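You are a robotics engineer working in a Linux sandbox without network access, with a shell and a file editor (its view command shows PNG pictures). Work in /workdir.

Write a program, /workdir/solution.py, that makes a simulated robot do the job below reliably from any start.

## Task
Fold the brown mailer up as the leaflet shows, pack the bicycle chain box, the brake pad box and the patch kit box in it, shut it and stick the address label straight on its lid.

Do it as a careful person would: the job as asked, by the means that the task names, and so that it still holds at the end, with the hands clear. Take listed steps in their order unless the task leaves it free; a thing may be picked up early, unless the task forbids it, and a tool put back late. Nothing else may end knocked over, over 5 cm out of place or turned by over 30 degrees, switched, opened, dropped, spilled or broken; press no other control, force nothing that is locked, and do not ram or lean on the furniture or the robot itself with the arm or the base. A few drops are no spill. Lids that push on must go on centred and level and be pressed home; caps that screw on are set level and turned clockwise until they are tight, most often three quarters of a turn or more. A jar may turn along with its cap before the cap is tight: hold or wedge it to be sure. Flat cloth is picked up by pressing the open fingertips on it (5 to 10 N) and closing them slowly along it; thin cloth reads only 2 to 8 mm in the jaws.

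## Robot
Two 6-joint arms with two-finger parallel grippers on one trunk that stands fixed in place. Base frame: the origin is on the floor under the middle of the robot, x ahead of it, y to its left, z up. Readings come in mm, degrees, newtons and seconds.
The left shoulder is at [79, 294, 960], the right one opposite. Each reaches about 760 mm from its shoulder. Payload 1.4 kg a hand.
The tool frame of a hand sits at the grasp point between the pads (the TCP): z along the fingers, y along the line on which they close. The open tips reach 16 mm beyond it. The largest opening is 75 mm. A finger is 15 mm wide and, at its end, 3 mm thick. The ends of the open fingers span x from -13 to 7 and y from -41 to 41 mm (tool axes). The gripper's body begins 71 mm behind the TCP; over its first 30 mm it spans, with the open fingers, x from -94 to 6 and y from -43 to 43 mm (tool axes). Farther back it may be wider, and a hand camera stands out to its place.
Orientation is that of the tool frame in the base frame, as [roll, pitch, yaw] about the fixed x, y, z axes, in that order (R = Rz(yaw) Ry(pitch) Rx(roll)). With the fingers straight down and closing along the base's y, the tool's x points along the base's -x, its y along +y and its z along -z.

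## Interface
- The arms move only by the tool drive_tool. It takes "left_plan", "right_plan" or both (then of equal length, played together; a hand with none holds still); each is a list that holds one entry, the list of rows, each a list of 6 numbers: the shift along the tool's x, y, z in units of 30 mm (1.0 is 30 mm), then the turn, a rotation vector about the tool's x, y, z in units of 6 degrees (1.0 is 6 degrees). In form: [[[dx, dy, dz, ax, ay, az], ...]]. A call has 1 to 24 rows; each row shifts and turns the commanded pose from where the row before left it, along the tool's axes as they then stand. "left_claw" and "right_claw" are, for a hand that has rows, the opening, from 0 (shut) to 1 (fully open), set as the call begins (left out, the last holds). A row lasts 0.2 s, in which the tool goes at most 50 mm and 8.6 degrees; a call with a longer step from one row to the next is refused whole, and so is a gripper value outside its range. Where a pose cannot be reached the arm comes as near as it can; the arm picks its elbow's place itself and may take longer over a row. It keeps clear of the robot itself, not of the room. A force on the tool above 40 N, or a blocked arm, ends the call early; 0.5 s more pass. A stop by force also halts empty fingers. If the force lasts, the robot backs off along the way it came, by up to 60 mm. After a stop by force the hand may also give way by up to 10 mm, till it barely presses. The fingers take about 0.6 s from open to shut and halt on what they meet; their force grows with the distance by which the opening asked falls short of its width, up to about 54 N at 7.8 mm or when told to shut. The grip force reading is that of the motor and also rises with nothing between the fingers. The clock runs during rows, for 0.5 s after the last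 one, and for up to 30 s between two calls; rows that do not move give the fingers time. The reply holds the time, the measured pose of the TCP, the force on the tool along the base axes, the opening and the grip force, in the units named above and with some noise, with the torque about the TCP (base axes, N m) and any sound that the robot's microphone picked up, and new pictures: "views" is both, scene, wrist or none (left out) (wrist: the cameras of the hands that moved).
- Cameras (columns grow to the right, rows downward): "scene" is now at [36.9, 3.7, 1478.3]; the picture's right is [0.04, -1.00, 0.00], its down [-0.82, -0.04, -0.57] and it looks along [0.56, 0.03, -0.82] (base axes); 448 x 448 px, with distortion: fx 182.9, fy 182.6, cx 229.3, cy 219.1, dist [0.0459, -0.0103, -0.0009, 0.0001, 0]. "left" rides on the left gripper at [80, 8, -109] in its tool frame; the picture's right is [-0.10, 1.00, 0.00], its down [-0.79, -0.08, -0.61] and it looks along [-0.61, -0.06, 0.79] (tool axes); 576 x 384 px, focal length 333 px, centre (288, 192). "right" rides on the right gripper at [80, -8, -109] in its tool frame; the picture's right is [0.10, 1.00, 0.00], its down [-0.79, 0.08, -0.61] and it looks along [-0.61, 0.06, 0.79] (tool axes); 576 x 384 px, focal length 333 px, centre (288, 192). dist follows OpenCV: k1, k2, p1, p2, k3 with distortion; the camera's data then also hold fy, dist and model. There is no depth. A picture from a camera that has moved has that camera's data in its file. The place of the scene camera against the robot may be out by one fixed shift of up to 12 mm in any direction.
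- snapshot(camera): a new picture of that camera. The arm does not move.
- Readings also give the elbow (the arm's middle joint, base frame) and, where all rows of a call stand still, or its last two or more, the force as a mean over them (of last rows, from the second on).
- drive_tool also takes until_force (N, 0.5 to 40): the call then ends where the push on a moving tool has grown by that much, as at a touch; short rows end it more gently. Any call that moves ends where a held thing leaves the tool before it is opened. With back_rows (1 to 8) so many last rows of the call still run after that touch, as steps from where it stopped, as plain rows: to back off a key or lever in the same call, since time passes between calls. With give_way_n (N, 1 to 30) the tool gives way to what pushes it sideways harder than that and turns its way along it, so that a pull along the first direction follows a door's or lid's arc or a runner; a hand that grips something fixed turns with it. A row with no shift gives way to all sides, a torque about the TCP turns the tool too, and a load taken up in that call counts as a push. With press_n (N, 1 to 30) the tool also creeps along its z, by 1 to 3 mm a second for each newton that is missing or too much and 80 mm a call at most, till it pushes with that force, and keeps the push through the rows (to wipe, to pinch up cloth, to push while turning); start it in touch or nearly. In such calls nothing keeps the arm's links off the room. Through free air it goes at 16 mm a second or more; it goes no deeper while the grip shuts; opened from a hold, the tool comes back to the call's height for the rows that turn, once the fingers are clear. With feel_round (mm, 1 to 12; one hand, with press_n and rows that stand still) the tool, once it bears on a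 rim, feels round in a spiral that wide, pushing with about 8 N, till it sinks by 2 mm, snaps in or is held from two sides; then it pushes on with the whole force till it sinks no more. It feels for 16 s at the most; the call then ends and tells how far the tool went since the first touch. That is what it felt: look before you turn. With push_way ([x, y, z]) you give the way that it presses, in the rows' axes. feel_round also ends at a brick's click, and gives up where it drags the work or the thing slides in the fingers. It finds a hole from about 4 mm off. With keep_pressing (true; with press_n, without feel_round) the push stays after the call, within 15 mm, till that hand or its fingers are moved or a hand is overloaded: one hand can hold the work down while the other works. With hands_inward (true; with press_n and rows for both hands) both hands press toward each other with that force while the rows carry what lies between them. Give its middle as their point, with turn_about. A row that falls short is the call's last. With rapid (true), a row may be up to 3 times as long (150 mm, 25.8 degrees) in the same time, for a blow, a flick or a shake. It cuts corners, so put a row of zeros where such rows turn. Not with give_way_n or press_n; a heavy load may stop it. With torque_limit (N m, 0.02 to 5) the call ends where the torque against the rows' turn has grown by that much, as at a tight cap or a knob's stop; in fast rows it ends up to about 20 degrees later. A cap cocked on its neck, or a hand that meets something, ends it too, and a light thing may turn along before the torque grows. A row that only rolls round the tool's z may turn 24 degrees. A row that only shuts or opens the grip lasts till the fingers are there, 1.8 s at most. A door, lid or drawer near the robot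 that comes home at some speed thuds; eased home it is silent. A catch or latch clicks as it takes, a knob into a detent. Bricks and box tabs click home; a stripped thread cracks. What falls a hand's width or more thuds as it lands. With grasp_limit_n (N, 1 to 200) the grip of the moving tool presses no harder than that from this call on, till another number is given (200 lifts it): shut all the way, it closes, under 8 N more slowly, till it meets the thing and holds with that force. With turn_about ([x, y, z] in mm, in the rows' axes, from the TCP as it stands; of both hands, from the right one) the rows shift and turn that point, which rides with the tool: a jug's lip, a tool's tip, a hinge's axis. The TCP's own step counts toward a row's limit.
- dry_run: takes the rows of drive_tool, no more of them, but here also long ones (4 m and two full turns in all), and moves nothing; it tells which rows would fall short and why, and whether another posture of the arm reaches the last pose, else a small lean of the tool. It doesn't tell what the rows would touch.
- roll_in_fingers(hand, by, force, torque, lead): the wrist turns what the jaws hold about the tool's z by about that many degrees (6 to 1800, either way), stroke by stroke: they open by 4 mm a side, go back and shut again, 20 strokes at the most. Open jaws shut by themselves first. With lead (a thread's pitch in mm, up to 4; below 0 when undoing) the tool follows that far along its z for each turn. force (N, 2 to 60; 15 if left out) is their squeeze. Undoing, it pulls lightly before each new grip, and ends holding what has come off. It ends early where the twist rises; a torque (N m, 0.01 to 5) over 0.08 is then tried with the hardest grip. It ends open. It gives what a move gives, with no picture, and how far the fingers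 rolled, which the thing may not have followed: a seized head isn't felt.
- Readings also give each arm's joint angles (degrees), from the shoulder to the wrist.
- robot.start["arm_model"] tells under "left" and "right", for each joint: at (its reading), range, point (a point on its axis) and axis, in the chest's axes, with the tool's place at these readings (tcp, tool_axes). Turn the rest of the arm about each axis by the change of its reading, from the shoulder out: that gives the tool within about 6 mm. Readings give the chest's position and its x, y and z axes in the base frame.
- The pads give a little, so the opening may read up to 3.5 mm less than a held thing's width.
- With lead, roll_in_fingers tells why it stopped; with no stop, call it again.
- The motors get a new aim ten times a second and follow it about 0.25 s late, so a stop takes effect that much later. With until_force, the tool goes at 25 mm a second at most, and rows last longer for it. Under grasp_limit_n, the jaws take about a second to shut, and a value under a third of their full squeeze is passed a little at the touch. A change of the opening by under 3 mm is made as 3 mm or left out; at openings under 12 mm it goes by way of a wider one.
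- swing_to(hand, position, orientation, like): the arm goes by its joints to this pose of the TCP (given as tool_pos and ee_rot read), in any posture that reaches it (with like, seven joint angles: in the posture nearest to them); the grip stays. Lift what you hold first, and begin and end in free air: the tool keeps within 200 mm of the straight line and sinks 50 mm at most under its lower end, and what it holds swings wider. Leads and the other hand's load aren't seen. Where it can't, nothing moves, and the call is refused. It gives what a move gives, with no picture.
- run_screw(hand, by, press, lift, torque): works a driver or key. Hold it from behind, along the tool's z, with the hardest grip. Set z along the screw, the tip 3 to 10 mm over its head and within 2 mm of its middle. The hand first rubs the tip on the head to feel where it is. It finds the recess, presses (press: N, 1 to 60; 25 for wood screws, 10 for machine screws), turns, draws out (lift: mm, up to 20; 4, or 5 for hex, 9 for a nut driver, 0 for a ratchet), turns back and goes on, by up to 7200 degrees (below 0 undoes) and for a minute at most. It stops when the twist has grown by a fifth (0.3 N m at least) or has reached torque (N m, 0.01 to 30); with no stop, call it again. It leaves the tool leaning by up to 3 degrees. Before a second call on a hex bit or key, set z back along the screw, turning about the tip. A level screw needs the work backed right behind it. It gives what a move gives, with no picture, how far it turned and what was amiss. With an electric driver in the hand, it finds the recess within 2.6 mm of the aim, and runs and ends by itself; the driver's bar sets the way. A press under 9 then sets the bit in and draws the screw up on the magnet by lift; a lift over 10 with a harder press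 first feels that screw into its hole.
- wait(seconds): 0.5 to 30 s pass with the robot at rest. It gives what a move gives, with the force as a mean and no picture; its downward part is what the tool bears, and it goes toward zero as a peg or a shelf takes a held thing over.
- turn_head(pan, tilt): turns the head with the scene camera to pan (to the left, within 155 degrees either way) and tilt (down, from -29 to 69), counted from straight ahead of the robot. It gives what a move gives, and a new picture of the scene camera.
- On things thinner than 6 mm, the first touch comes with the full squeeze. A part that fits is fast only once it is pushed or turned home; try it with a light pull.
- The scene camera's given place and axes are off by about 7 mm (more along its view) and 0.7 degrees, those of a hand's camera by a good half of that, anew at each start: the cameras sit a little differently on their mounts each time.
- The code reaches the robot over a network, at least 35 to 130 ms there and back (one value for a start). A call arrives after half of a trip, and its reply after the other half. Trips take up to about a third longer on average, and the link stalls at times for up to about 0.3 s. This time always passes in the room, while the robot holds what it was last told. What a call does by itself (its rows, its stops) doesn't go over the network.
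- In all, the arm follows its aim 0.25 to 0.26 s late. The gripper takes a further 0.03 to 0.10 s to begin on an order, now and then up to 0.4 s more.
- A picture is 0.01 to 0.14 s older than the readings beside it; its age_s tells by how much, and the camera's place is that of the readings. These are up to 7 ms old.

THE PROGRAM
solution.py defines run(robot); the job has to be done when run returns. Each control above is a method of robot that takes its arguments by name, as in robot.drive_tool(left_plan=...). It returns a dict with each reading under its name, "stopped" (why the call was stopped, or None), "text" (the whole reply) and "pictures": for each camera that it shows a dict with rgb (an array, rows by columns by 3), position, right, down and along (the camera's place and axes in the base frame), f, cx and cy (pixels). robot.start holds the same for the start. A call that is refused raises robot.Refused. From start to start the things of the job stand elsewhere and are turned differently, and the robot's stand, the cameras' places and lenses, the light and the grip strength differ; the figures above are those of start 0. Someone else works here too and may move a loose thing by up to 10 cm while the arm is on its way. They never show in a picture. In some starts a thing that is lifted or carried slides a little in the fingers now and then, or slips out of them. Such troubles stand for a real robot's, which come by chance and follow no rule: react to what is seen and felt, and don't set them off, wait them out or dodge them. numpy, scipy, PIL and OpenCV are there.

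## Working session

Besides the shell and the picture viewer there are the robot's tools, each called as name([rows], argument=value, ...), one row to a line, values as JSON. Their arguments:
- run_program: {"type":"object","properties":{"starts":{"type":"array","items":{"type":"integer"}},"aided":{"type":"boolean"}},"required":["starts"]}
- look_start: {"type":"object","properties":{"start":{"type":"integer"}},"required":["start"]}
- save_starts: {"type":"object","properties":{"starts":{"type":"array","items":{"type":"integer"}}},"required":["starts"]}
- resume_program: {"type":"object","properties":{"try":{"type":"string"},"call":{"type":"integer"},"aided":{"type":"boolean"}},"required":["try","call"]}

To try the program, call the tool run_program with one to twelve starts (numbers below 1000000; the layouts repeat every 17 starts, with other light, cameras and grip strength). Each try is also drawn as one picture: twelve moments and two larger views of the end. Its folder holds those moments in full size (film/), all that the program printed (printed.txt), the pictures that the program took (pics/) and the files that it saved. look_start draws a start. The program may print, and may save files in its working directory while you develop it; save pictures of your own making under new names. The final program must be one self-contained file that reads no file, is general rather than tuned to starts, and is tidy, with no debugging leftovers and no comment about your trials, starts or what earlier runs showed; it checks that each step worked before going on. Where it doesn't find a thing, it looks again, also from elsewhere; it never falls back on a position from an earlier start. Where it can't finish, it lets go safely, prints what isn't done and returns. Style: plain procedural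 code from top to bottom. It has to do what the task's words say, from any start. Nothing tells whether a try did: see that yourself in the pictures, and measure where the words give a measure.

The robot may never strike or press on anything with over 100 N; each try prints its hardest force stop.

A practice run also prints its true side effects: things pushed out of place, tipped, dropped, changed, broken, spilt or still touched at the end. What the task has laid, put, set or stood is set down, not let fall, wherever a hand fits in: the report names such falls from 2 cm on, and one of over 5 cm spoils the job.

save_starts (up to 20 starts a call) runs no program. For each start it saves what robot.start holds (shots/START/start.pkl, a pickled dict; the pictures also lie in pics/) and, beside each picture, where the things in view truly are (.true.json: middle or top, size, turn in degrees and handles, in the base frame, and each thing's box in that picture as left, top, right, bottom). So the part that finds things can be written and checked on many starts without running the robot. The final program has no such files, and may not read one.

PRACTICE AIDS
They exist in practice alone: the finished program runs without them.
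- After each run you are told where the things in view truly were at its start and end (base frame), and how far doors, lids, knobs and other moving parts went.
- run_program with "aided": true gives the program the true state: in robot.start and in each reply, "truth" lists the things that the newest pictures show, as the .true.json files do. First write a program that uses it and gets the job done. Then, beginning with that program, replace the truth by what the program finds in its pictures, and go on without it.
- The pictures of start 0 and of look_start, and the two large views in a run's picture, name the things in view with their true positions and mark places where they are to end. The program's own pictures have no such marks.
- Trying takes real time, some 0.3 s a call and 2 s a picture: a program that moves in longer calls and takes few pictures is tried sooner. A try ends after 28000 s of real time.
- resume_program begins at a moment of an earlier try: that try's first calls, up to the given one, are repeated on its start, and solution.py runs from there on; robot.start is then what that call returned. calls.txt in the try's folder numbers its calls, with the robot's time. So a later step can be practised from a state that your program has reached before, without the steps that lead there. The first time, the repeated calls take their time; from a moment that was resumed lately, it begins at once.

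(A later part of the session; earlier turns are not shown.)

View /workdir/runs/084_start0/film.png

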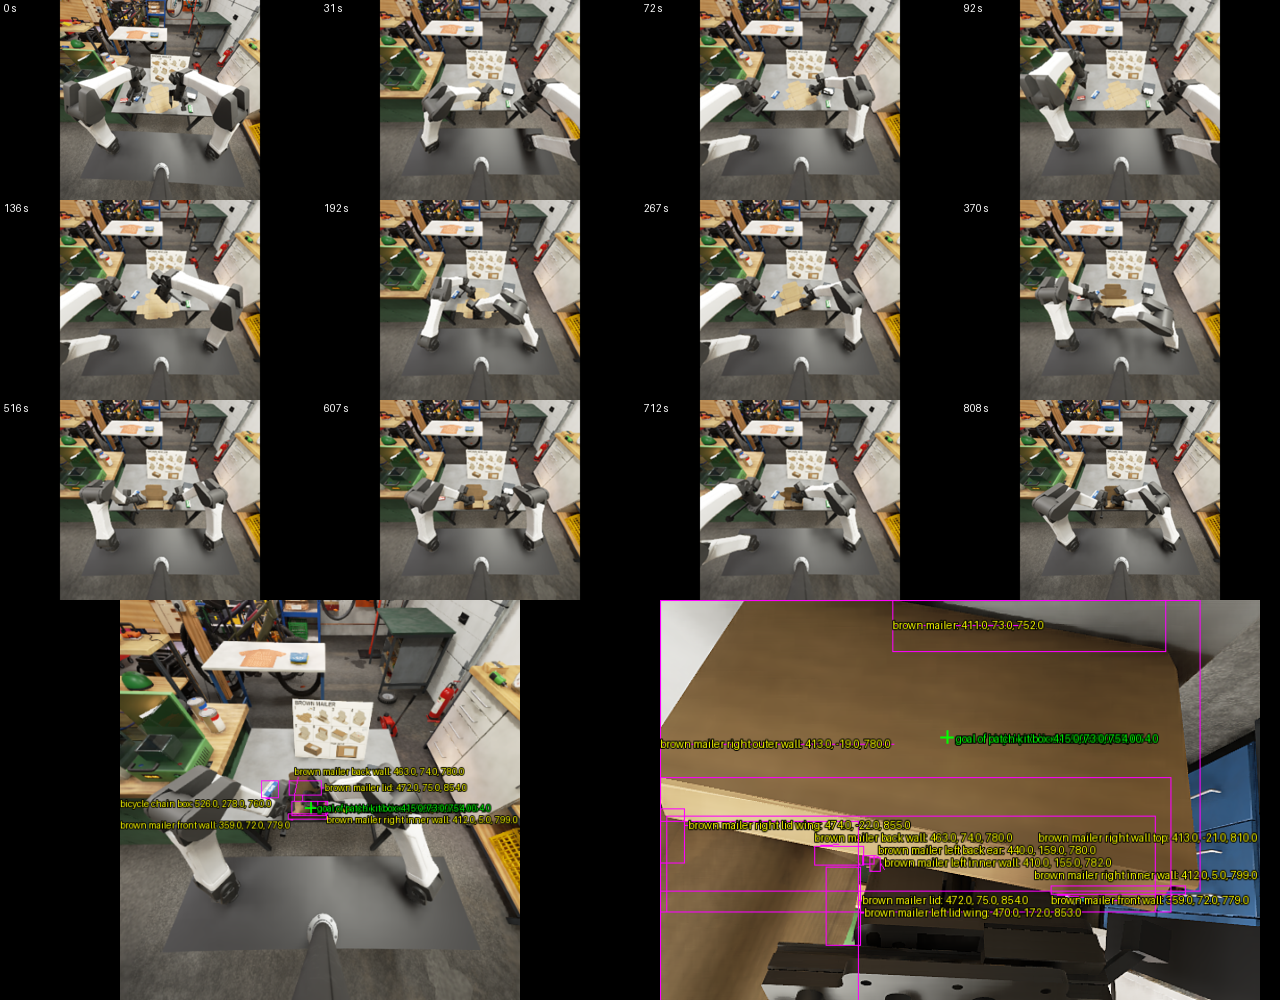

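```bash
cd /workdir; cat final/g_boxes.py final/h_lid.py final/i_label.py
```

```text
#: The three boxes. Each has a place in the mailer, the hand's lean there, and the leans along the box with which it may be taken for that
STOWAGE = {'bicycle chain box': ((0, 12, 18), (90, 12, 15), (12, 6, 18)), 'brake pad box': ((-27, 4, 32), (0, 0, 40), (40, 44)), 'patch kit box': ((27, 4, 32), (0, 0, 40), (40, 44))}
ANY_LEAN = (0, 10, 20, 30, 40)
def footprint(name, place): return block(place, BOXES[name][1])[1]+rectangle(BOXES[name][1], 5)[0]@rot_z(place[2]).T
def grasp_for(hand, name, place, leans, blocks):
    """The roomiest pose with the jaws across a box, and its lean; None if there is none."""
    width = BOXES[name][1][1]+24; best = (3, None)
    for lean in leans:
        for yaw in (place[2], place[2]+180):
            pose = with_tip(np.array([place[0], place[1], TABLE+9]), rot_z(yaw)@rot_y(-lean)@DOWN); room = min(reach(hand, pose), reach(hand, moved(pose, 50*Z)), 10)
            if room > best[0]: room = min(room, distance_to(blocks, *beads(hand, moved(pose, 6*Z), width))-3)-lean/100
            if room > best[0]: best = (room, (pose, lean))
    return best[1]
def holds(hand, name): return abs(width_of(hand)-BOXES[name][1][1]+1.5) < 4
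def pick(hand, name, pose):
    length, width, height = BOXES[name][1]
    travel(hand, moved(pose, 45*Z), width+24); go(hand, moved(pose, 25*Z)); settle(hand, moved(pose, 25*Z))
    go(hand, moved(pose, sag(hand)), step=10, rest=1); grip(hand, 0, 6, grasp_limit_n=14); LOG('picked', name, width_of(hand), pose_of(hand)[0]-pose[0])
    require(holds(hand, name), 'the '+name+' is not between the fingers')
    outline = footprint(name, S['things'].pop(name)); S['load'][hand] = (np.vstack([outline-Z*height/2, outline+Z*height/2])-pose[0])@pose[1]; S['carried'][hand] = name
    go(hand, moved(pose, 35*Z), step=12)
def open_hand(hand, claw):
    relax(hand); grip(hand, claw, 3); S['load'][hand] = np.zeros((0, 3)); S['carried'].pop(hand, None)
def set_down(hand, name, place, pose):
    travel(hand, moved(pose, 35*Z)); require(holds(hand, name), 'the '+name+' slipped out')
    go(hand, moved(pose, 18*Z)); settle(hand, moved(pose, 18*Z)); go(hand, moved(pose, sag(hand)*[1, 1, .5]-2*Z), step=8, rest=1)
    open_hand(hand, BOXES[name][1][1]+24); keep_thing(name, place); go(hand, moved(pose, 50*Z))
def pull(hand, name):
    """Draws a box that is too far to grasp toward the shoulder with a fingertip on its top."""
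    place = S['things'][name]; toward = unit([80-place[0], 300*SIDE[hand]-place[1], 0]); top = np.array([*place[:2], TABLE+BOXES[name][1][2]])
    options = [with_tip(top, rot_z(atan(-toward[1], -toward[0]))@rot_y(-lean)@DOWN, TIP_EDGE) for lean in (28, 36, 44, 52)]; pose = max(options, key=lambda pose: min(6, reach(hand, moved(pose, 30*Z))))
    room = dispenser_blocks()+box_blocks(name)+mailer_blocks(); ways = [length*rot_z(aside)@toward for length in (90, 60, 35) for aside in (0, 25, -25, 50, -50)]
    shift = max(ways, key=lambda shift: min(12, distance_to(room, footprint(name, place+shift)-Z*8))); end = moved(pose, shift)
    travel(hand, moved(pose, 30*Z), 0); go(hand, moved(pose, 12*Z)); settle(hand, moved(pose, 12*Z))
    go(hand, pose, pushing(hand, pose, -6*Z), *[pushing(hand, moved(pose, shift*share), 3.5*unit(shift)-6*Z) for share in (.1, 1)], pushing(hand, end, -6*Z), end, moved(end, 50*Z), step=8)
    keep_thing(name, place+shift)
def free_place(hand, name, lean, keep_out):
    """A free place to set a box down with this lean: if possible one from which it can be taken for packing."""
    front, right, left = S['table']; blocks = surroundings(name); now = S['things'][name]
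    places = [np.array([x, y*SIDE[hand], yaw]) for x in np.arange(front+50, 680, 20) for y in np.arange(100, 520, 20) for yaw in (0, 30, -30, 60, -60, 90) if right+55 < y*SIDE[hand] < left-55]
    places.sort(key=lambda place: norm((place-now)[:2])+.5*abs(place[2]))
    def free(place):
        outline = footprint(name, place)
        return outline[:, 0].min() > front+8 and distance_to([block(place, BOXES[name][1])], keep_out) > 20 and distance_to(blocks[1:], outline-8*Z) > 22
    for leans in (STOWAGE[name][2], (lean,)):
        for place in filter(free, places):
            grasp = grasp_for(hand, name, place, (lean,), blocks)
            if grasp and grasp_for(hand, name, place, leans, fixed_blocks()+box_blocks(name)+S['open mailer']): return place, grasp[0]
    return None
def shift_box(hand, name, keep_out):
    """Moves a box to a better place, or at least nearer."""
    for leans in (ANY_LEAN[:2], ANY_LEAN[2:3], ANY_LEAN[3:]):
        grasp = grasp_for(hand, name, S['things'][name], leans, surroundings(name)); goal = grasp and free_place(hand, name, grasp[1], keep_out)
        if goal:
            LOG('shift', name, S['things'][name], grasp[1], goal[0]); pick(hand, name, grasp[0]); set_down(hand, name, *goal)
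            return
    LOG('pull', name, S['things'][name]); pull(hand, name)
def work_area():
    """Points on the parts of the table that the mailer and the fingertips pass over from now on."""
    stages = S['stages']; flat = blank(); lying = EDGE_POINT[abs(EDGE_POINT[:, 1]) < 110]
    places = [S['place'], stages['flat'], stages['stood'], stages['over'], stages['work']] if flat else [S['place'], stages['work']]
    fingers = grid(np.arange(-300, 301, 20.), np.arange(-90, 51, 20.), 0).reshape(-1, 3); patches = [(stages['work'], fingers)]+[(stages['flat'], grid([-180, -160, -140], [80, 100, 120], 0).reshape(-1, 3))]*flat
    for a, b in zip(places, places[1:]):
        change = np.array([*(b-a)[:2], wrap(b[2]-a[2])])
        patches += [(a+change*share, (EDGE_POINT if b is stages['flat'] else lying)[::3]) for share in np.linspace(0, 1, 2+int(abs(change[2])/10+norm(change[:2])/40))]
    return np.vstack([[*place[:2], TABLE+9]+points@rot_z(place[2]).T for place, points in patches])
def in_the_way(): return [name for name in BOXES if name in S['things'] and distance_to([block(S['things'][name], BOXES[name][1])], work_area()) < 2]
def clear_away(name):
    hand = nearer_hand(S['things'][name]); look_at(hand, name)
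    if name in in_the_way(): shift_box(hand, name, work_area())
    park(hand)
def stowed(hand, name):
    """Looks into the mailer: does the box lie at its place there?"""
    point = np.array(STOWAGE[name][0]); base = TABLE+CARD+20*(point[2] > 25); middle = spot('right', point)
    travel(hand, viewpoint(hand, middle, 10, 0, 0, 300), 0)
    place, share = spot_box(view_of(shoot(hand)), *BOXES[name], base, table_grid(base+15, middle)); LOG('stowed', name, place, share); park(hand)
    if share < .3: return False
    corners = (footprint(name, place)-spot('right', 0*Z))@axes_for('right'); LOG('extent', corners.min(0)[:2], corners.max(0)[:2])
    return bool((abs(corners[:, :2]) < [82, 54]).all())
def stow(hand, name):
    point, lean, _ = STOWAGE[name]; R = leaning(hand, *lean); back = 10 if point[2] < 25 else 6
    def above(forward, z): return put(hand, (-SIDE[hand]*point[0], point[1]+forward, z), R)
    travel(hand, above(-45, 105)); go(hand, above(-back, 82)); settle(hand, above(-back, 82)); offset = sag(hand)
    require(holds(hand, name), 'the '+name+' slipped out'); sight(hand)
    go(hand, moved(above(-back/2, (point[2]+82)/2), offset*[1, 1, .5]), moved(above(0, point[2]), offset*[1, 1, .3]), step=8, rest=1); LOG('@down', hand)
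    open_hand(hand, BOXES[name][1][1]+7); go(hand, backed(aim_of(hand), 25), above(-back-10, 100), step=12)
def pack(name):
    if name not in S['things']: find_things([name])
    hand = nearer_hand(S['things'][name]); place = look_at(hand, name); grasp = grasp_for(hand, name, place, STOWAGE[name][2], surroundings(name))
    if grasp is None:
        shift_box(hand, name, [spot(hand, 0*Z)]); park(hand)
        return
    pick(hand, name, grasp[0]); stow(hand, name)
    if stowed(hand, name): S['packed'].append(name)
    look()
#: The lid: its wings, its tuck flap, and shutting it. Leans are counted from upright toward the front
WING_LEANS = [(0, 0, 55, 9), (60, 0, 55, 7), (100, -20, 52, 15), (135, -32, 45, 32), (165, -40, 32, 48)]
SHUTTING = ((38, 64, 9, 38), (43, 80, 13, 37), (48, 95, 18, 36), (53, 107, 24, 34), (57, 114, 28, 33), (62, 113, 30, 31), (67, 108, 30, 27))
def leant(a): return np.array([0, -sin(a), cos(a)])
def lid_lean(): return S['angles']['back']+S['angles']['lid']-90
def lid_crease(): return CREASES['back']+54.8*rising('back', S['angles']['back'])
def hold_wall(hand):
    """Pinches a side wall and bears down on it."""
    def at(z): return put(hand, (85, 4-z/2, z), side_hand(hand, 0, 42))
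    travel(hand, at(85), 34); sight(hand); go(hand, at(70)); settle(hand, at(70)); go(hand, at(38), step=10, rest=1); grip(hand, 0, 5, grasp_limit_n=30)
    require(3 < width_of(hand) < 14, 'the side wall is not between the fingers')
    go(hand, pushing(hand, pose_of(hand), -14*Z), step=8, rest=1); LOG('@wall', hand)
def leave_wall(hand):
    relax(hand); grip(hand, 30, 3); withdraw(hand, 60); park(hand)
def fold_wing(hand):
    def behind(a):
        lean = lid_lean(); inward = leant(lean+90); outside = sin(a)*X-cos(a)*inward; R = lean_from(WING_LEANS, hand, a)
        return put(hand, lid_crease()+77*X+43.7*leant(lean)+36*(cos(a)*X+sin(a)*inward)+(4*cos(a)-.8)*inward+1.5*outside, R, nose(hand, R, -outside))
    hold_wall(OTHER[hand]); first = min(S['angles'][hand+' wing']-30, 30)
    travel(hand, backed(behind(first), 50), 0); sight(hand); go(hand, behind(first), step=12); settle(hand, behind(first))
    for a in np.arange(160, first+20, -15)[::-1]:
        track(hand, behind(a), step=6, limit=10); arrive(hand, behind(a), 4, 2, limit=10)
    arrive(hand, behind(160), 2); LOG('@wing', hand); pause(2)
    ease(hand, *[behind(a) for a in (135, 110, 85)], step=10); go(hand, behind(65), backed(behind(65), 55))
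    expect({hand+' wing': 92}); park(hand); leave_wall(OTHER[hand]); look()
def bend_tuck():
    """Pinches the tuck flap near its crease and bends it forward."""
    hand = 'right'; most = 86; rest = S['angles']['tuck']
    def pinching(a):
        along = leant(lid_lean()+a)
        return put(hand, lid_crease()+28*X+95*leant(lid_lean())+9*along, facing(hand, -along-X, X))
    hold_wall('left'); travel(hand, backed(pinching(rest), 70), 50); sight(hand); settle(hand, backed(pinching(rest), 70))
    go(hand, pinching(rest), step=12); settle(hand, pinching(rest)); grip(hand, 0, 5, grasp_limit_n=25)
    track(hand, *[pinching(a) for a in np.linspace(rest, most, 8)[1:]], twist=6, limit=6); arrive(hand, pinching(most), 2, 2, limit=6); LOG('@tuck', hand); pause(2)
    ease(hand, pinching(most-15), pinching(.56*most), twist=6, rest=1); relax(hand); grip(hand, 30, 3); withdraw(hand, 65)
    expect({'tuck': 48}); park(hand); leave_wall('left'); look()
def hold_top(hand):
    """Presses on the top of a side wall, clear of the closing lid."""
    R = side_hand(hand, 24, 20); tip = finger(hand, R, 2.6, X)+6*X
    def above(z): return put(hand, (85, -8, z), R, tip)
    travel(hand, above(80), 0); sight(hand); go(hand, above(64), rest=1); settle(hand, above(63))
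    go(hand, pushing(hand, moved(above(58), sag(hand)*[1, 1, 0]), -3*Z, tip), step=3, rest=2)
    go(hand, pushing(hand, pose_of(hand), -18*Z, tip), step=6, rest=2); S['held'][hand] = moved(above(60), way(hand, 2*X)); LOG('@on top', hand, tip)
def behind_lid(hand, lean, below, slant, width):
    """The rear fingertip on the lid, this far below the tuck's crease. Returns the pose and the opening."""
    R = facing(hand, -cos(38)*leant(slant)-sin(38)*X, X); point = lid_crease()+12*X+(95-below)*leant(lean)+3.2*leant(lean-90)
    return put(hand, point, R, finger(hand, R, width, leant(slant-90))+5*X), width
def astride(hand, lean, tuck, below, along):
    """The same with the front fingertip on the tuck flap, which it bends to the angle tuck."""
    span = along*leant(lean+tuck)+3.2*leant(lean+tuck-90)+below*leant(lean)-3.2*leant(lean-90)
    return behind_lid(hand, lean, below, atan(-span[2], -span[1]), norm(span)-3.4)
def shut_lid():
    """Lowers the lid with one finger while the other steers the tuck flap in behind the front wall."""
    hand = 'right'; first = lid_lean()-8; hold_top('left'); pose, width = behind_lid(hand, first, 12, -10, 75)
    travel(hand, moved(pose, way(hand, (35, 0, 42))), 75); sight(hand); pose, width = behind_lid(hand, first, 12, -10, 75); go(hand, pose, step=12); settle(hand, pose)
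    stages = [behind_lid(hand, lean, 11-lean/10, -12-lean/5, 75) for lean in (2, 12, 22, 32) if lean > first]+[behind_lid(hand, 34, 8, -18, 46)]
    stages += [astride(hand, *stage) for stage in SHUTTING]+[behind_lid(hand, lean, below, 16, 71) for lean, below in ((72, 28), (80, 24), (88, 22))]
    for goal, opening in stages:
        count = int(abs(opening-width)/9)+1
        for share in np.arange(1, count+1)/count: track(hand, between(pose, goal, share), claw=width+(opening-width)*share, step=7, limit=9)
        arrive(hand, goal, 2.5, 2, limit=9); pose, width = goal, opening; LOG('@shut', hand)
    go(hand, pushing(hand, behind_lid(hand, 90, 22, 16, 71)[0], -7*Z), step=5, rest=4); go(hand, pose, moved(pose, 10*Z), step=4, rest=2); go(hand, moved(pose, 70*Z), step=8)
    expect({'lid': 90, 'tuck': 90}); park(hand); release('left'); park('left'); look()
#: The label
def at_label(place, height, pitch, ahead=0.):
    """The jaws above and below the near edge of a label that lies at this place, the fingers pitched down."""
    flat = rot_z(place[2]); fingers = flat@[0, cos(pitch), -sin(pitch)]; R = np.array([flat[:, 0], cross(fingers, flat[:, 0]), fingers]).T
    return with_tip(np.array([place[0], place[1], height])+(ahead-17)*flat[:, 1], R)
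def take_label():
    """Pinches the label where it juts from its dispenser and rocks it until it comes off."""
    hand = 'right'; place = look_at(hand, 'label'); blocks = room_blocks()+mailer_blocks()
    def room(pitch): return min(min(reach(hand, pose), distance_to(blocks, *beads(hand, pose, 34))/2) for pose in (at_label(place, LABEL_HEIGHT, pitch, ahead) for ahead in (0, -35)))
    pitch = max((28, 34, 40, 46, 52), key=lambda pitch: min(room(pitch), 6)); ready = at_label(place, LABEL_HEIGHT, pitch, -35); pose = at_label(place, LABEL_HEIGHT, pitch); LOG('pitch', pitch, room(pitch))
    travel(hand, moved(ready, 25*Z), 36); go(hand, ready); settle(hand, ready); LOG('@ready', hand); go(hand, moved(pose, sag(hand)), step=10, rest=1); settle(hand, pose)
    grip(hand, 0, 6, grasp_limit_n=20); tip = tip_of(hand); R = pose_of(hand)[1]; axis = unit(cross(Z, R[:, 0]))
    for a in (10, -10, 14, -14, 18, -18, 22, -22):
        rolled = turn(axis*a)@R; go(hand, pushing(hand, with_tip(tip, rolled), 3*Z), step=5, twist=4, rest=2, claw=0, grasp_limit_n=200)
        short = turn_of(rolled@pose_of(hand)[1].T)@axis*np.sign(a); LOG('rock', a, short)
        if short < 2: break
    go(hand, with_tip(tip+25*Z, R), with_tip(tip+60*Z, R), step=10)
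def stick_label():
    hand = 'right'; take_label()
    def laying(hang, pitch, back=0.): return at_label([*spot(hand, (20, 1.5, 0))[:2], S['place'][2]], TABLE+56+46*sin(hang), pitch, 47-46*cos(hang)-back)
    travel(hand, moved(laying(31, 25), 40*Z)); go(hand, moved(laying(31, 25), 10*Z)); settle(hand, moved(laying(31, 25), 10*Z)); offset = sag(hand)*[1, 1, .6]
    travel('left', viewpoint('left', spot(hand, (20, 0, 70)), 75, 15, 0, 290), 0); LOG('@held', 'left'); LOG('@held', hand)
    for hang, pitch in ((31, 25), (24, 24), (16, 23), (9, 22), (5, 22)): go(hand, moved(laying(hang, pitch), offset), step=4, rest=1)
    press('left', np.array([-5, 16, 56]), leaning('left', 0, 12, 0), 12); relax(hand); grip(hand, 8, 3)
    track(hand, *[laying(8, 22, back) for back in (8, 16, 26, 40)], step=4, rest=1, limit=6); go(hand, moved(aim_of(hand), 50*Z)); park(hand); release('left'); park('left'); look(); S['labelled'] = True
```

```bash
cd /workdir; cat final/d_looking.py
```

```text
#: Looking. One Kalman filter holds the errors of both hands and of the scene camera, and the mailer's place
PARTS = {'left': slice(0, 15), 'right': slice(15, 30), 'scene': slice(30, 36)}
PLACE = slice(36, 39)
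HAND_DOUBT = [.6, .8, .8, 2.5, 2.5, 2.5, .4, .4, .4, 5, 5, 6, 5, 4, 3]
WALL_STATES = [(outer, top, inner) for outer in (0, 15, 30, 45, 60, 75) for top, inner in ((0, 0), (25, 5), (54, 6), (60, 35), (65, 70))]+[(90, 83, 97)]
def begin(robot):
    S.update(robot=robot, read=robot.start, clicks=0, things={}, packed=[], seated=[], labelled=False, held={}, carried={}, place=None, table=np.array([250., -450, 500]), angles=dict.fromkeys(NAMES, 0.))
    S['error'] = {name: np.zeros(part.stop-part.start) for name, part in PARTS.items()}
    S['doubt'] = np.diag(np.square(HAND_DOUBT*2+[.7, .7, .7, 8, 8, 10]+[50, 50, 20.]))
    S['command'] = {hand: read_pose(hand) for hand in HANDS}
    S['load'] = {hand: np.zeros((0, 3)) for hand in HANDS}
def camera_pose(shot, error):
    """The true axes and place of the camera that took a shot, given its errors."""
    if shot['camera'] == 'scene': return np.array([shot['right'], shot['down'], shot['along']]).T@turn(error[:3]), shot['position']+error[3:]
    p, R = truly(shot['camera'], shot['arms'][shot['camera']][0], error); eye, axes = CAMERA_MOUNT[shot['camera']]
    return R@axes@turn(error[6:9]), p+R@(eye+error[9:12])
def shoot(camera):
    picture = S['robot'].snapshot(camera=camera)['pictures'][camera]
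    return dict(picture, camera=camera, arms={hand: (read_pose(hand), width_of(hand)) for hand in HANDS})
def view_of(shot):
    parts = [part for hand, (pose, width) in shot['arms'].items() for part in arm_parts(hand, truly(hand, pose), width)]
    return make_view(shot, *camera_pose(shot, S['error'][shot['camera']]), parts)
def observe(views, place, angles, place_doubt, angle_doubt, spans=(9, 6, 4, 3), least=.6):
    """Fits the mailer, starting from place and angles, and takes a good fit into the filter. Returns the share found and the samples."""
    doubt = S['doubt'].copy(); jump = place-S['place']; jump[2] = wrap(jump[2])
    doubt[PLACE, PLACE] += np.diag(np.square(place_doubt)+(norm(jump[:2]) > 8)*jump**2)
    slopes = np.zeros((20+6*len(views), 39)); slopes[:3, PLACE] = np.eye(3); noise = [1e-3]*3+[max(angle_doubt[name], .01) for name in NAMES]
    for i, view in enumerate(views):
        error = S['error'][view['camera']]; noise += [.02]*3+[.1]*3 if view['camera'] == 'scene' else [.3]*3+[.8]*3
        for j, e in enumerate(np.eye(len(error))):
            R, eye = camera_pose(view, error+.05*e); slopes[20+6*i:26+6*i, PARTS[view['camera']].start+j] = np.r_[turn_of(view['R'].T@R), eye-view['eye']]/.05
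    prior = slopes@doubt@slopes.T+np.diag(np.square(noise)); rest = np.r_[[angles[name] for name in NAMES], np.zeros(6*len(views))]; mean = np.r_[place-jump, rest]
    x, covariance, share, count = fit_mailer(views, np.r_[place, rest], mean, prior, spans)
    if share >= least:
        gain = doubt@slopes.T@np.linalg.inv(prior); change = gain@(x-mean); S['doubt'] = doubt+gain@(covariance-prior)@gain.T
        S['place'] = np.array([x[0], x[1], wrap(x[2]+90)-90]); S['angles'] = dict(zip(NAMES, x[3:20]))
        for name, part in PARTS.items(): S['error'][name] = S['error'][name]+change[part]
    return share, count
def doubts(fold, tilt=0.): return {**dict.fromkeys(NAMES, fold), 'floor': tilt}
def scene_view(): return view_of(shoot('scene'))
def find_mailer():
    """Searches the whole table for the mailer with the scene camera, the hands out of the way."""
    for aside in (0, 1, 2):
        for hand in HANDS:
            if aside: travel(hand, moved(PARK[hand], np.array([-20*aside, 25*aside*SIDE[hand], 50*aside])))
            else: park(hand)
        view = scene_view(); S['table'] = table_edges(view); front, right, left = S['table']
        trials = [(x, y, yaw) for x in np.arange(front+60, front+330, 45) for y in np.arange(right+200, left-150, 45) for yaw in range(-260, 90, 20)]
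        scores = np.array([likeness([view], trial, S['angles']) for trial in trials])
        places = [search_place([view], trials[i], S['angles'], (16, 8, 4, 2)) for i in np.argsort(-scores)[:8]]
        S['place'] = max(places, key=lambda place: likeness([view], place, S['angles']))
        share = observe([view], S['place'], S['angles'], (40, 40, 20), doubts(.5), least=.35)[0]; LOG('found', S['place'], S['table'], share)
        if share >= .35: return
    require(False, 'the mailer was not found')
def viewpoint(hand, target, yaw, pitch, roll, distance):
    """A pose whose camera sees the target beside the fingers. The hand leans and turns more where it needs the room."""
    options = []; blocks = fixed_blocks(); other = other_arm(hand)
    for aside in (0, 15, 30, 45):
        for more in (0, 5, 10, 15, 20, 25, 30, -5, -10, -15, -20):
            R = rot_z(-SIDE[hand]*(yaw+aside))@rot_y(-pitch-more)@rot_x(SIDE[hand]*roll)@DOWN
            p = target-R@(unit([-.42, 0, .9])*distance+CAMERA_MOUNT[hand][0]); pose = (np.array([p[0], p[1], max(p[2], target[2]+60)]), R); arm = beads(hand, pose, 75)
            options.append((min(reach(hand, pose), distance_to(blocks, *arm)/5, gap_between(arm, other)/4), pose))
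            if options[-1][0] >= 6: return pose
    return max(options, key=lambda option: option[0])[1]
def fit_camera_mount(hand, shots):
    """Finds where a camera sits on its hand from where it sees the fingertips."""
    tips = [(shot, find_tips(shot, hand, shot['arms'][hand][1])) for shot in shots]; tips = [(shot, found) for shot, found in tips if found is not None]; eye, R = CAMERA_MOUNT[hand]
    def misses(x):
        seen = [project(dict(shot, R=R@turn(x[:3]), eye=eye+x[3:]), tip_corners(shot['arms'][hand][1]))-found for shot, found in tips]
        return np.r_[np.ravel(seen)/.8, x/HAND_DOUBT[6:12]]
    fit = least_squares(misses, np.zeros(6), loss='soft_l1'); part = slice(PARTS[hand].start+6, PARTS[hand].start+12)
    S['error'][hand][6:12] = fit.x; S['doubt'][part, part] = np.linalg.inv(fit.jac.T@fit.jac); LOG('mount', hand, [int(shot['arms'][hand][1]) for shot, found in tips], fit.x, abs(fit.fun).max())
def calibrate():
    """Learns each arm's errors from pictures of the flat blank in varied postures."""
    shots = []
    for hand in HANDS:
        for yaw, pitch, roll, distance, claw in ((0, 5, 0, 350, 75), (75, 5, 0, 330, 0), (10, 15, -30, 330, 75), (45, 25, 15, 320, 0), (0, 35, 0, 260, 75), (0, 20, -42, 250, 0), (90, 35, 10, 270, 40)):
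            travel(hand, viewpoint(hand, spot(hand, (0, 15, 0)), yaw, pitch, roll, distance)); grip(hand, claw, 3); shots.append(shoot(hand))
        park(hand); fit_camera_mount(hand, [shot for shot in shots if shot['camera'] == hand])
    doubt = S['doubt'].copy(); first = S['place']; shots.append(shoot('scene'))
    for _ in range(2):
        S['doubt'] = doubt.copy(); S['place'] = first; good = []
        for shot in shots:
            view = view_of(shot)
            for steps in ((), (8, 4, 2), (32, 16, 8, 4, 2)):
                place = search_place([view], S['place'], S['angles'], steps)
                if observe([view], place, dict.fromkeys(NAMES, 0.), (.1, .1, .05), doubts(.3), (20, 14, 9, 6, 4, 3), .72)[0] >= .72:
                    good.append(shot['camera'])
                    break
    LOG('errors', len(good), *S['error'].values(), S['place'])
    require(min(good.count(hand) for hand in HANDS) >= 3, 'the cameras could not be calibrated on the blank')
def read_mailer(views, expected):
    """Searches place and fold angles in the views, starting from what was seen last and from what is expected now."""
    expected = {**S['angles'], **expected}; names = [name for name in NAMES if name != 'floor' or expected['floor'] > 1]; starts = []
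    for angles in (expected, S['angles']):
        place = search_place(views, S['place'], angles, (2,) if S['held'] else (32, 16, 8, 4, 2)); starts.append((likeness(views, place, angles), place, angles))
    _, place, angles = max(starts, key=lambda start: start[0])
    for hand in HANDS:
        trials = [angles]+[{**angles, hand+' outer': outer, hand+' top': top, hand+' inner': inner} for outer, top, inner in WALL_STATES]
        angles = max(trials, key=lambda trial: likeness(views, place, trial)+3*(trial is angles))
    for offsets in (np.arange(-120, 121, 12), np.array([-8, -4, 4, 8])):
        angles = search_angles(views, place, angles, expected, names, offsets); place = search_place(views, place, angles, (1,) if S['held'] else (4, 2, 1))
    return observe(views, place, angles, (10, 10, 5), {**doubts(6., 6.*('floor' in names)), 'lid': 3})[0]
def overlook(hand, yaw):
    """A view of the whole mailer or, while the other hand holds it, of this hand's half."""
    if OTHER[hand] in S['held']: return viewpoint(hand, spot(hand, (100, -5, 20)), yaw, 24, 0, 300)
    return viewpoint(hand, spot(hand, (0, 15, 40)), yaw, 12, 0, 340)
def look(expected=None, hands=HANDS):
    """Measures the mailer with the cameras of these hands; expected names the fold angles that should have changed."""
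    for attempt in range(3):
        before = S['angles']; S['angles'] = {**before, **(expected or {})}; shots = []
        for hand in hands:
            for yaw in (50,) if len(hands) == 2 else (75, 10):
                travel(hand, overlook(hand, yaw-15*attempt), 0); shots.append(shoot(hand))
            park(hand)
        S['angles'] = before; aimed = S['place']; share = read_mailer([view_of(shot) for shot in shots], expected or {}); LOG('look', share)
        if share >= .6 and norm((S['place']-aimed)[:2]) < 60: return
        if share >= .6: expected = None
        elif len(hands) == 2: find_mailer()
    require(False, 'the mailer could not be measured')
def sight(hand):
    """Checks from close by that the mailer still lies where it was seen, and refines where the hand is against it."""
    view = view_of(shoot(hand)); poses = panel_poses(S['place'], S['angles']); inside = view['card'][silhouette(view, poses) > 0]
    share, count = observe([view], S['place'], S['angles'], (1, 1, .5), doubts(2., 2.*(S['angles']['floor'] > 1)), (12, 9, 6, 4, 3), .65); LOG('sight', hand, share, count)
    require(share > .3 or count < 40 or (inside < 0).mean() < .15, 'the mailer is not where it was seen')
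def table_grid(z, round_place=None):
    front, right, left = S['table']
    if round_place is None: return grid(np.arange(front-10, front+470, 4.), np.arange(right, left-10, 4.), z)
    return grid(*[round_place[i]+np.arange(-150, 151, 4.) for i in (0, 1)], z)
def spot_thing(name, view, round_place=None):
    if name == 'label': return spot_label(view, LABEL_SIZE, table_grid(LABEL_HEIGHT, round_place))
    return spot_box(view, *BOXES[name], TABLE, table_grid(TABLE+15, round_place))
def nearer_hand(place): return 'left' if place[1] > 40 else 'right'
def keep_thing(name, place): S['things'][name] = np.array([place[0], place[1], wrap(place[2]+90, 180)-90])
def find_things(names):
    """Finds the boxes or the label roughly, from more and more places until all are seen well."""
    park(*HANDS); best = dict.fromkeys(names, .33); sweeps = [(hand, (x, y*SIDE[hand], TABLE)) for x, y in ((400, 360), (540, 300), (340, 200), (560, 100), (520, 440)) for hand in HANDS]
    for hand, target in [('scene', None), ('left', None), ('right', None)]+sweeps:
        unsure = [name for name in names if best[name] < (.7 if name == 'label' else .58)]
        if not unsure: return
        if target: travel(hand, viewpoint(hand, np.array(target), 0, 5, 0, 380), 0)
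        view = view_of(shoot(hand))
        for name in unsure:
            place, share = spot_thing(name, view)
            if share > best[name]: best[name] = share; keep_thing(name, place)
        if target: park(hand)
        LOG('things', hand, list(best.values()))
    require(min(best.values()) > .33, 'not found: '+', '.join(name for name in names if best[name] <= .33))
def look_at(hand, name):
    """Measures a box or the label from close by."""
    for attempt, (yaw, distance) in enumerate(((0, 290), (25, 330), (0, 310), (-25, 330))):
        if attempt == 2: find_things([name])
        place = S['things'][name]; height = LABEL_HEIGHT if name == 'label' else TABLE+15; heading = -SIDE[hand]*atan(place[1]-300*SIDE[hand], place[0]-60)
        travel(hand, viewpoint(hand, np.array([*place[:2], height]), heading+yaw, 15 if name == 'label' else 0, 0, distance), 0)
        seen, share = spot_thing(name, view_of(shoot(hand)), place); LOG('look at', name, seen, share)
        if share > .4: keep_thing(name, seen)
        if share > (.75 if name == 'label' else .6): return S['things'][name]
    require(False, 'the '+name+' could not be measured')
```

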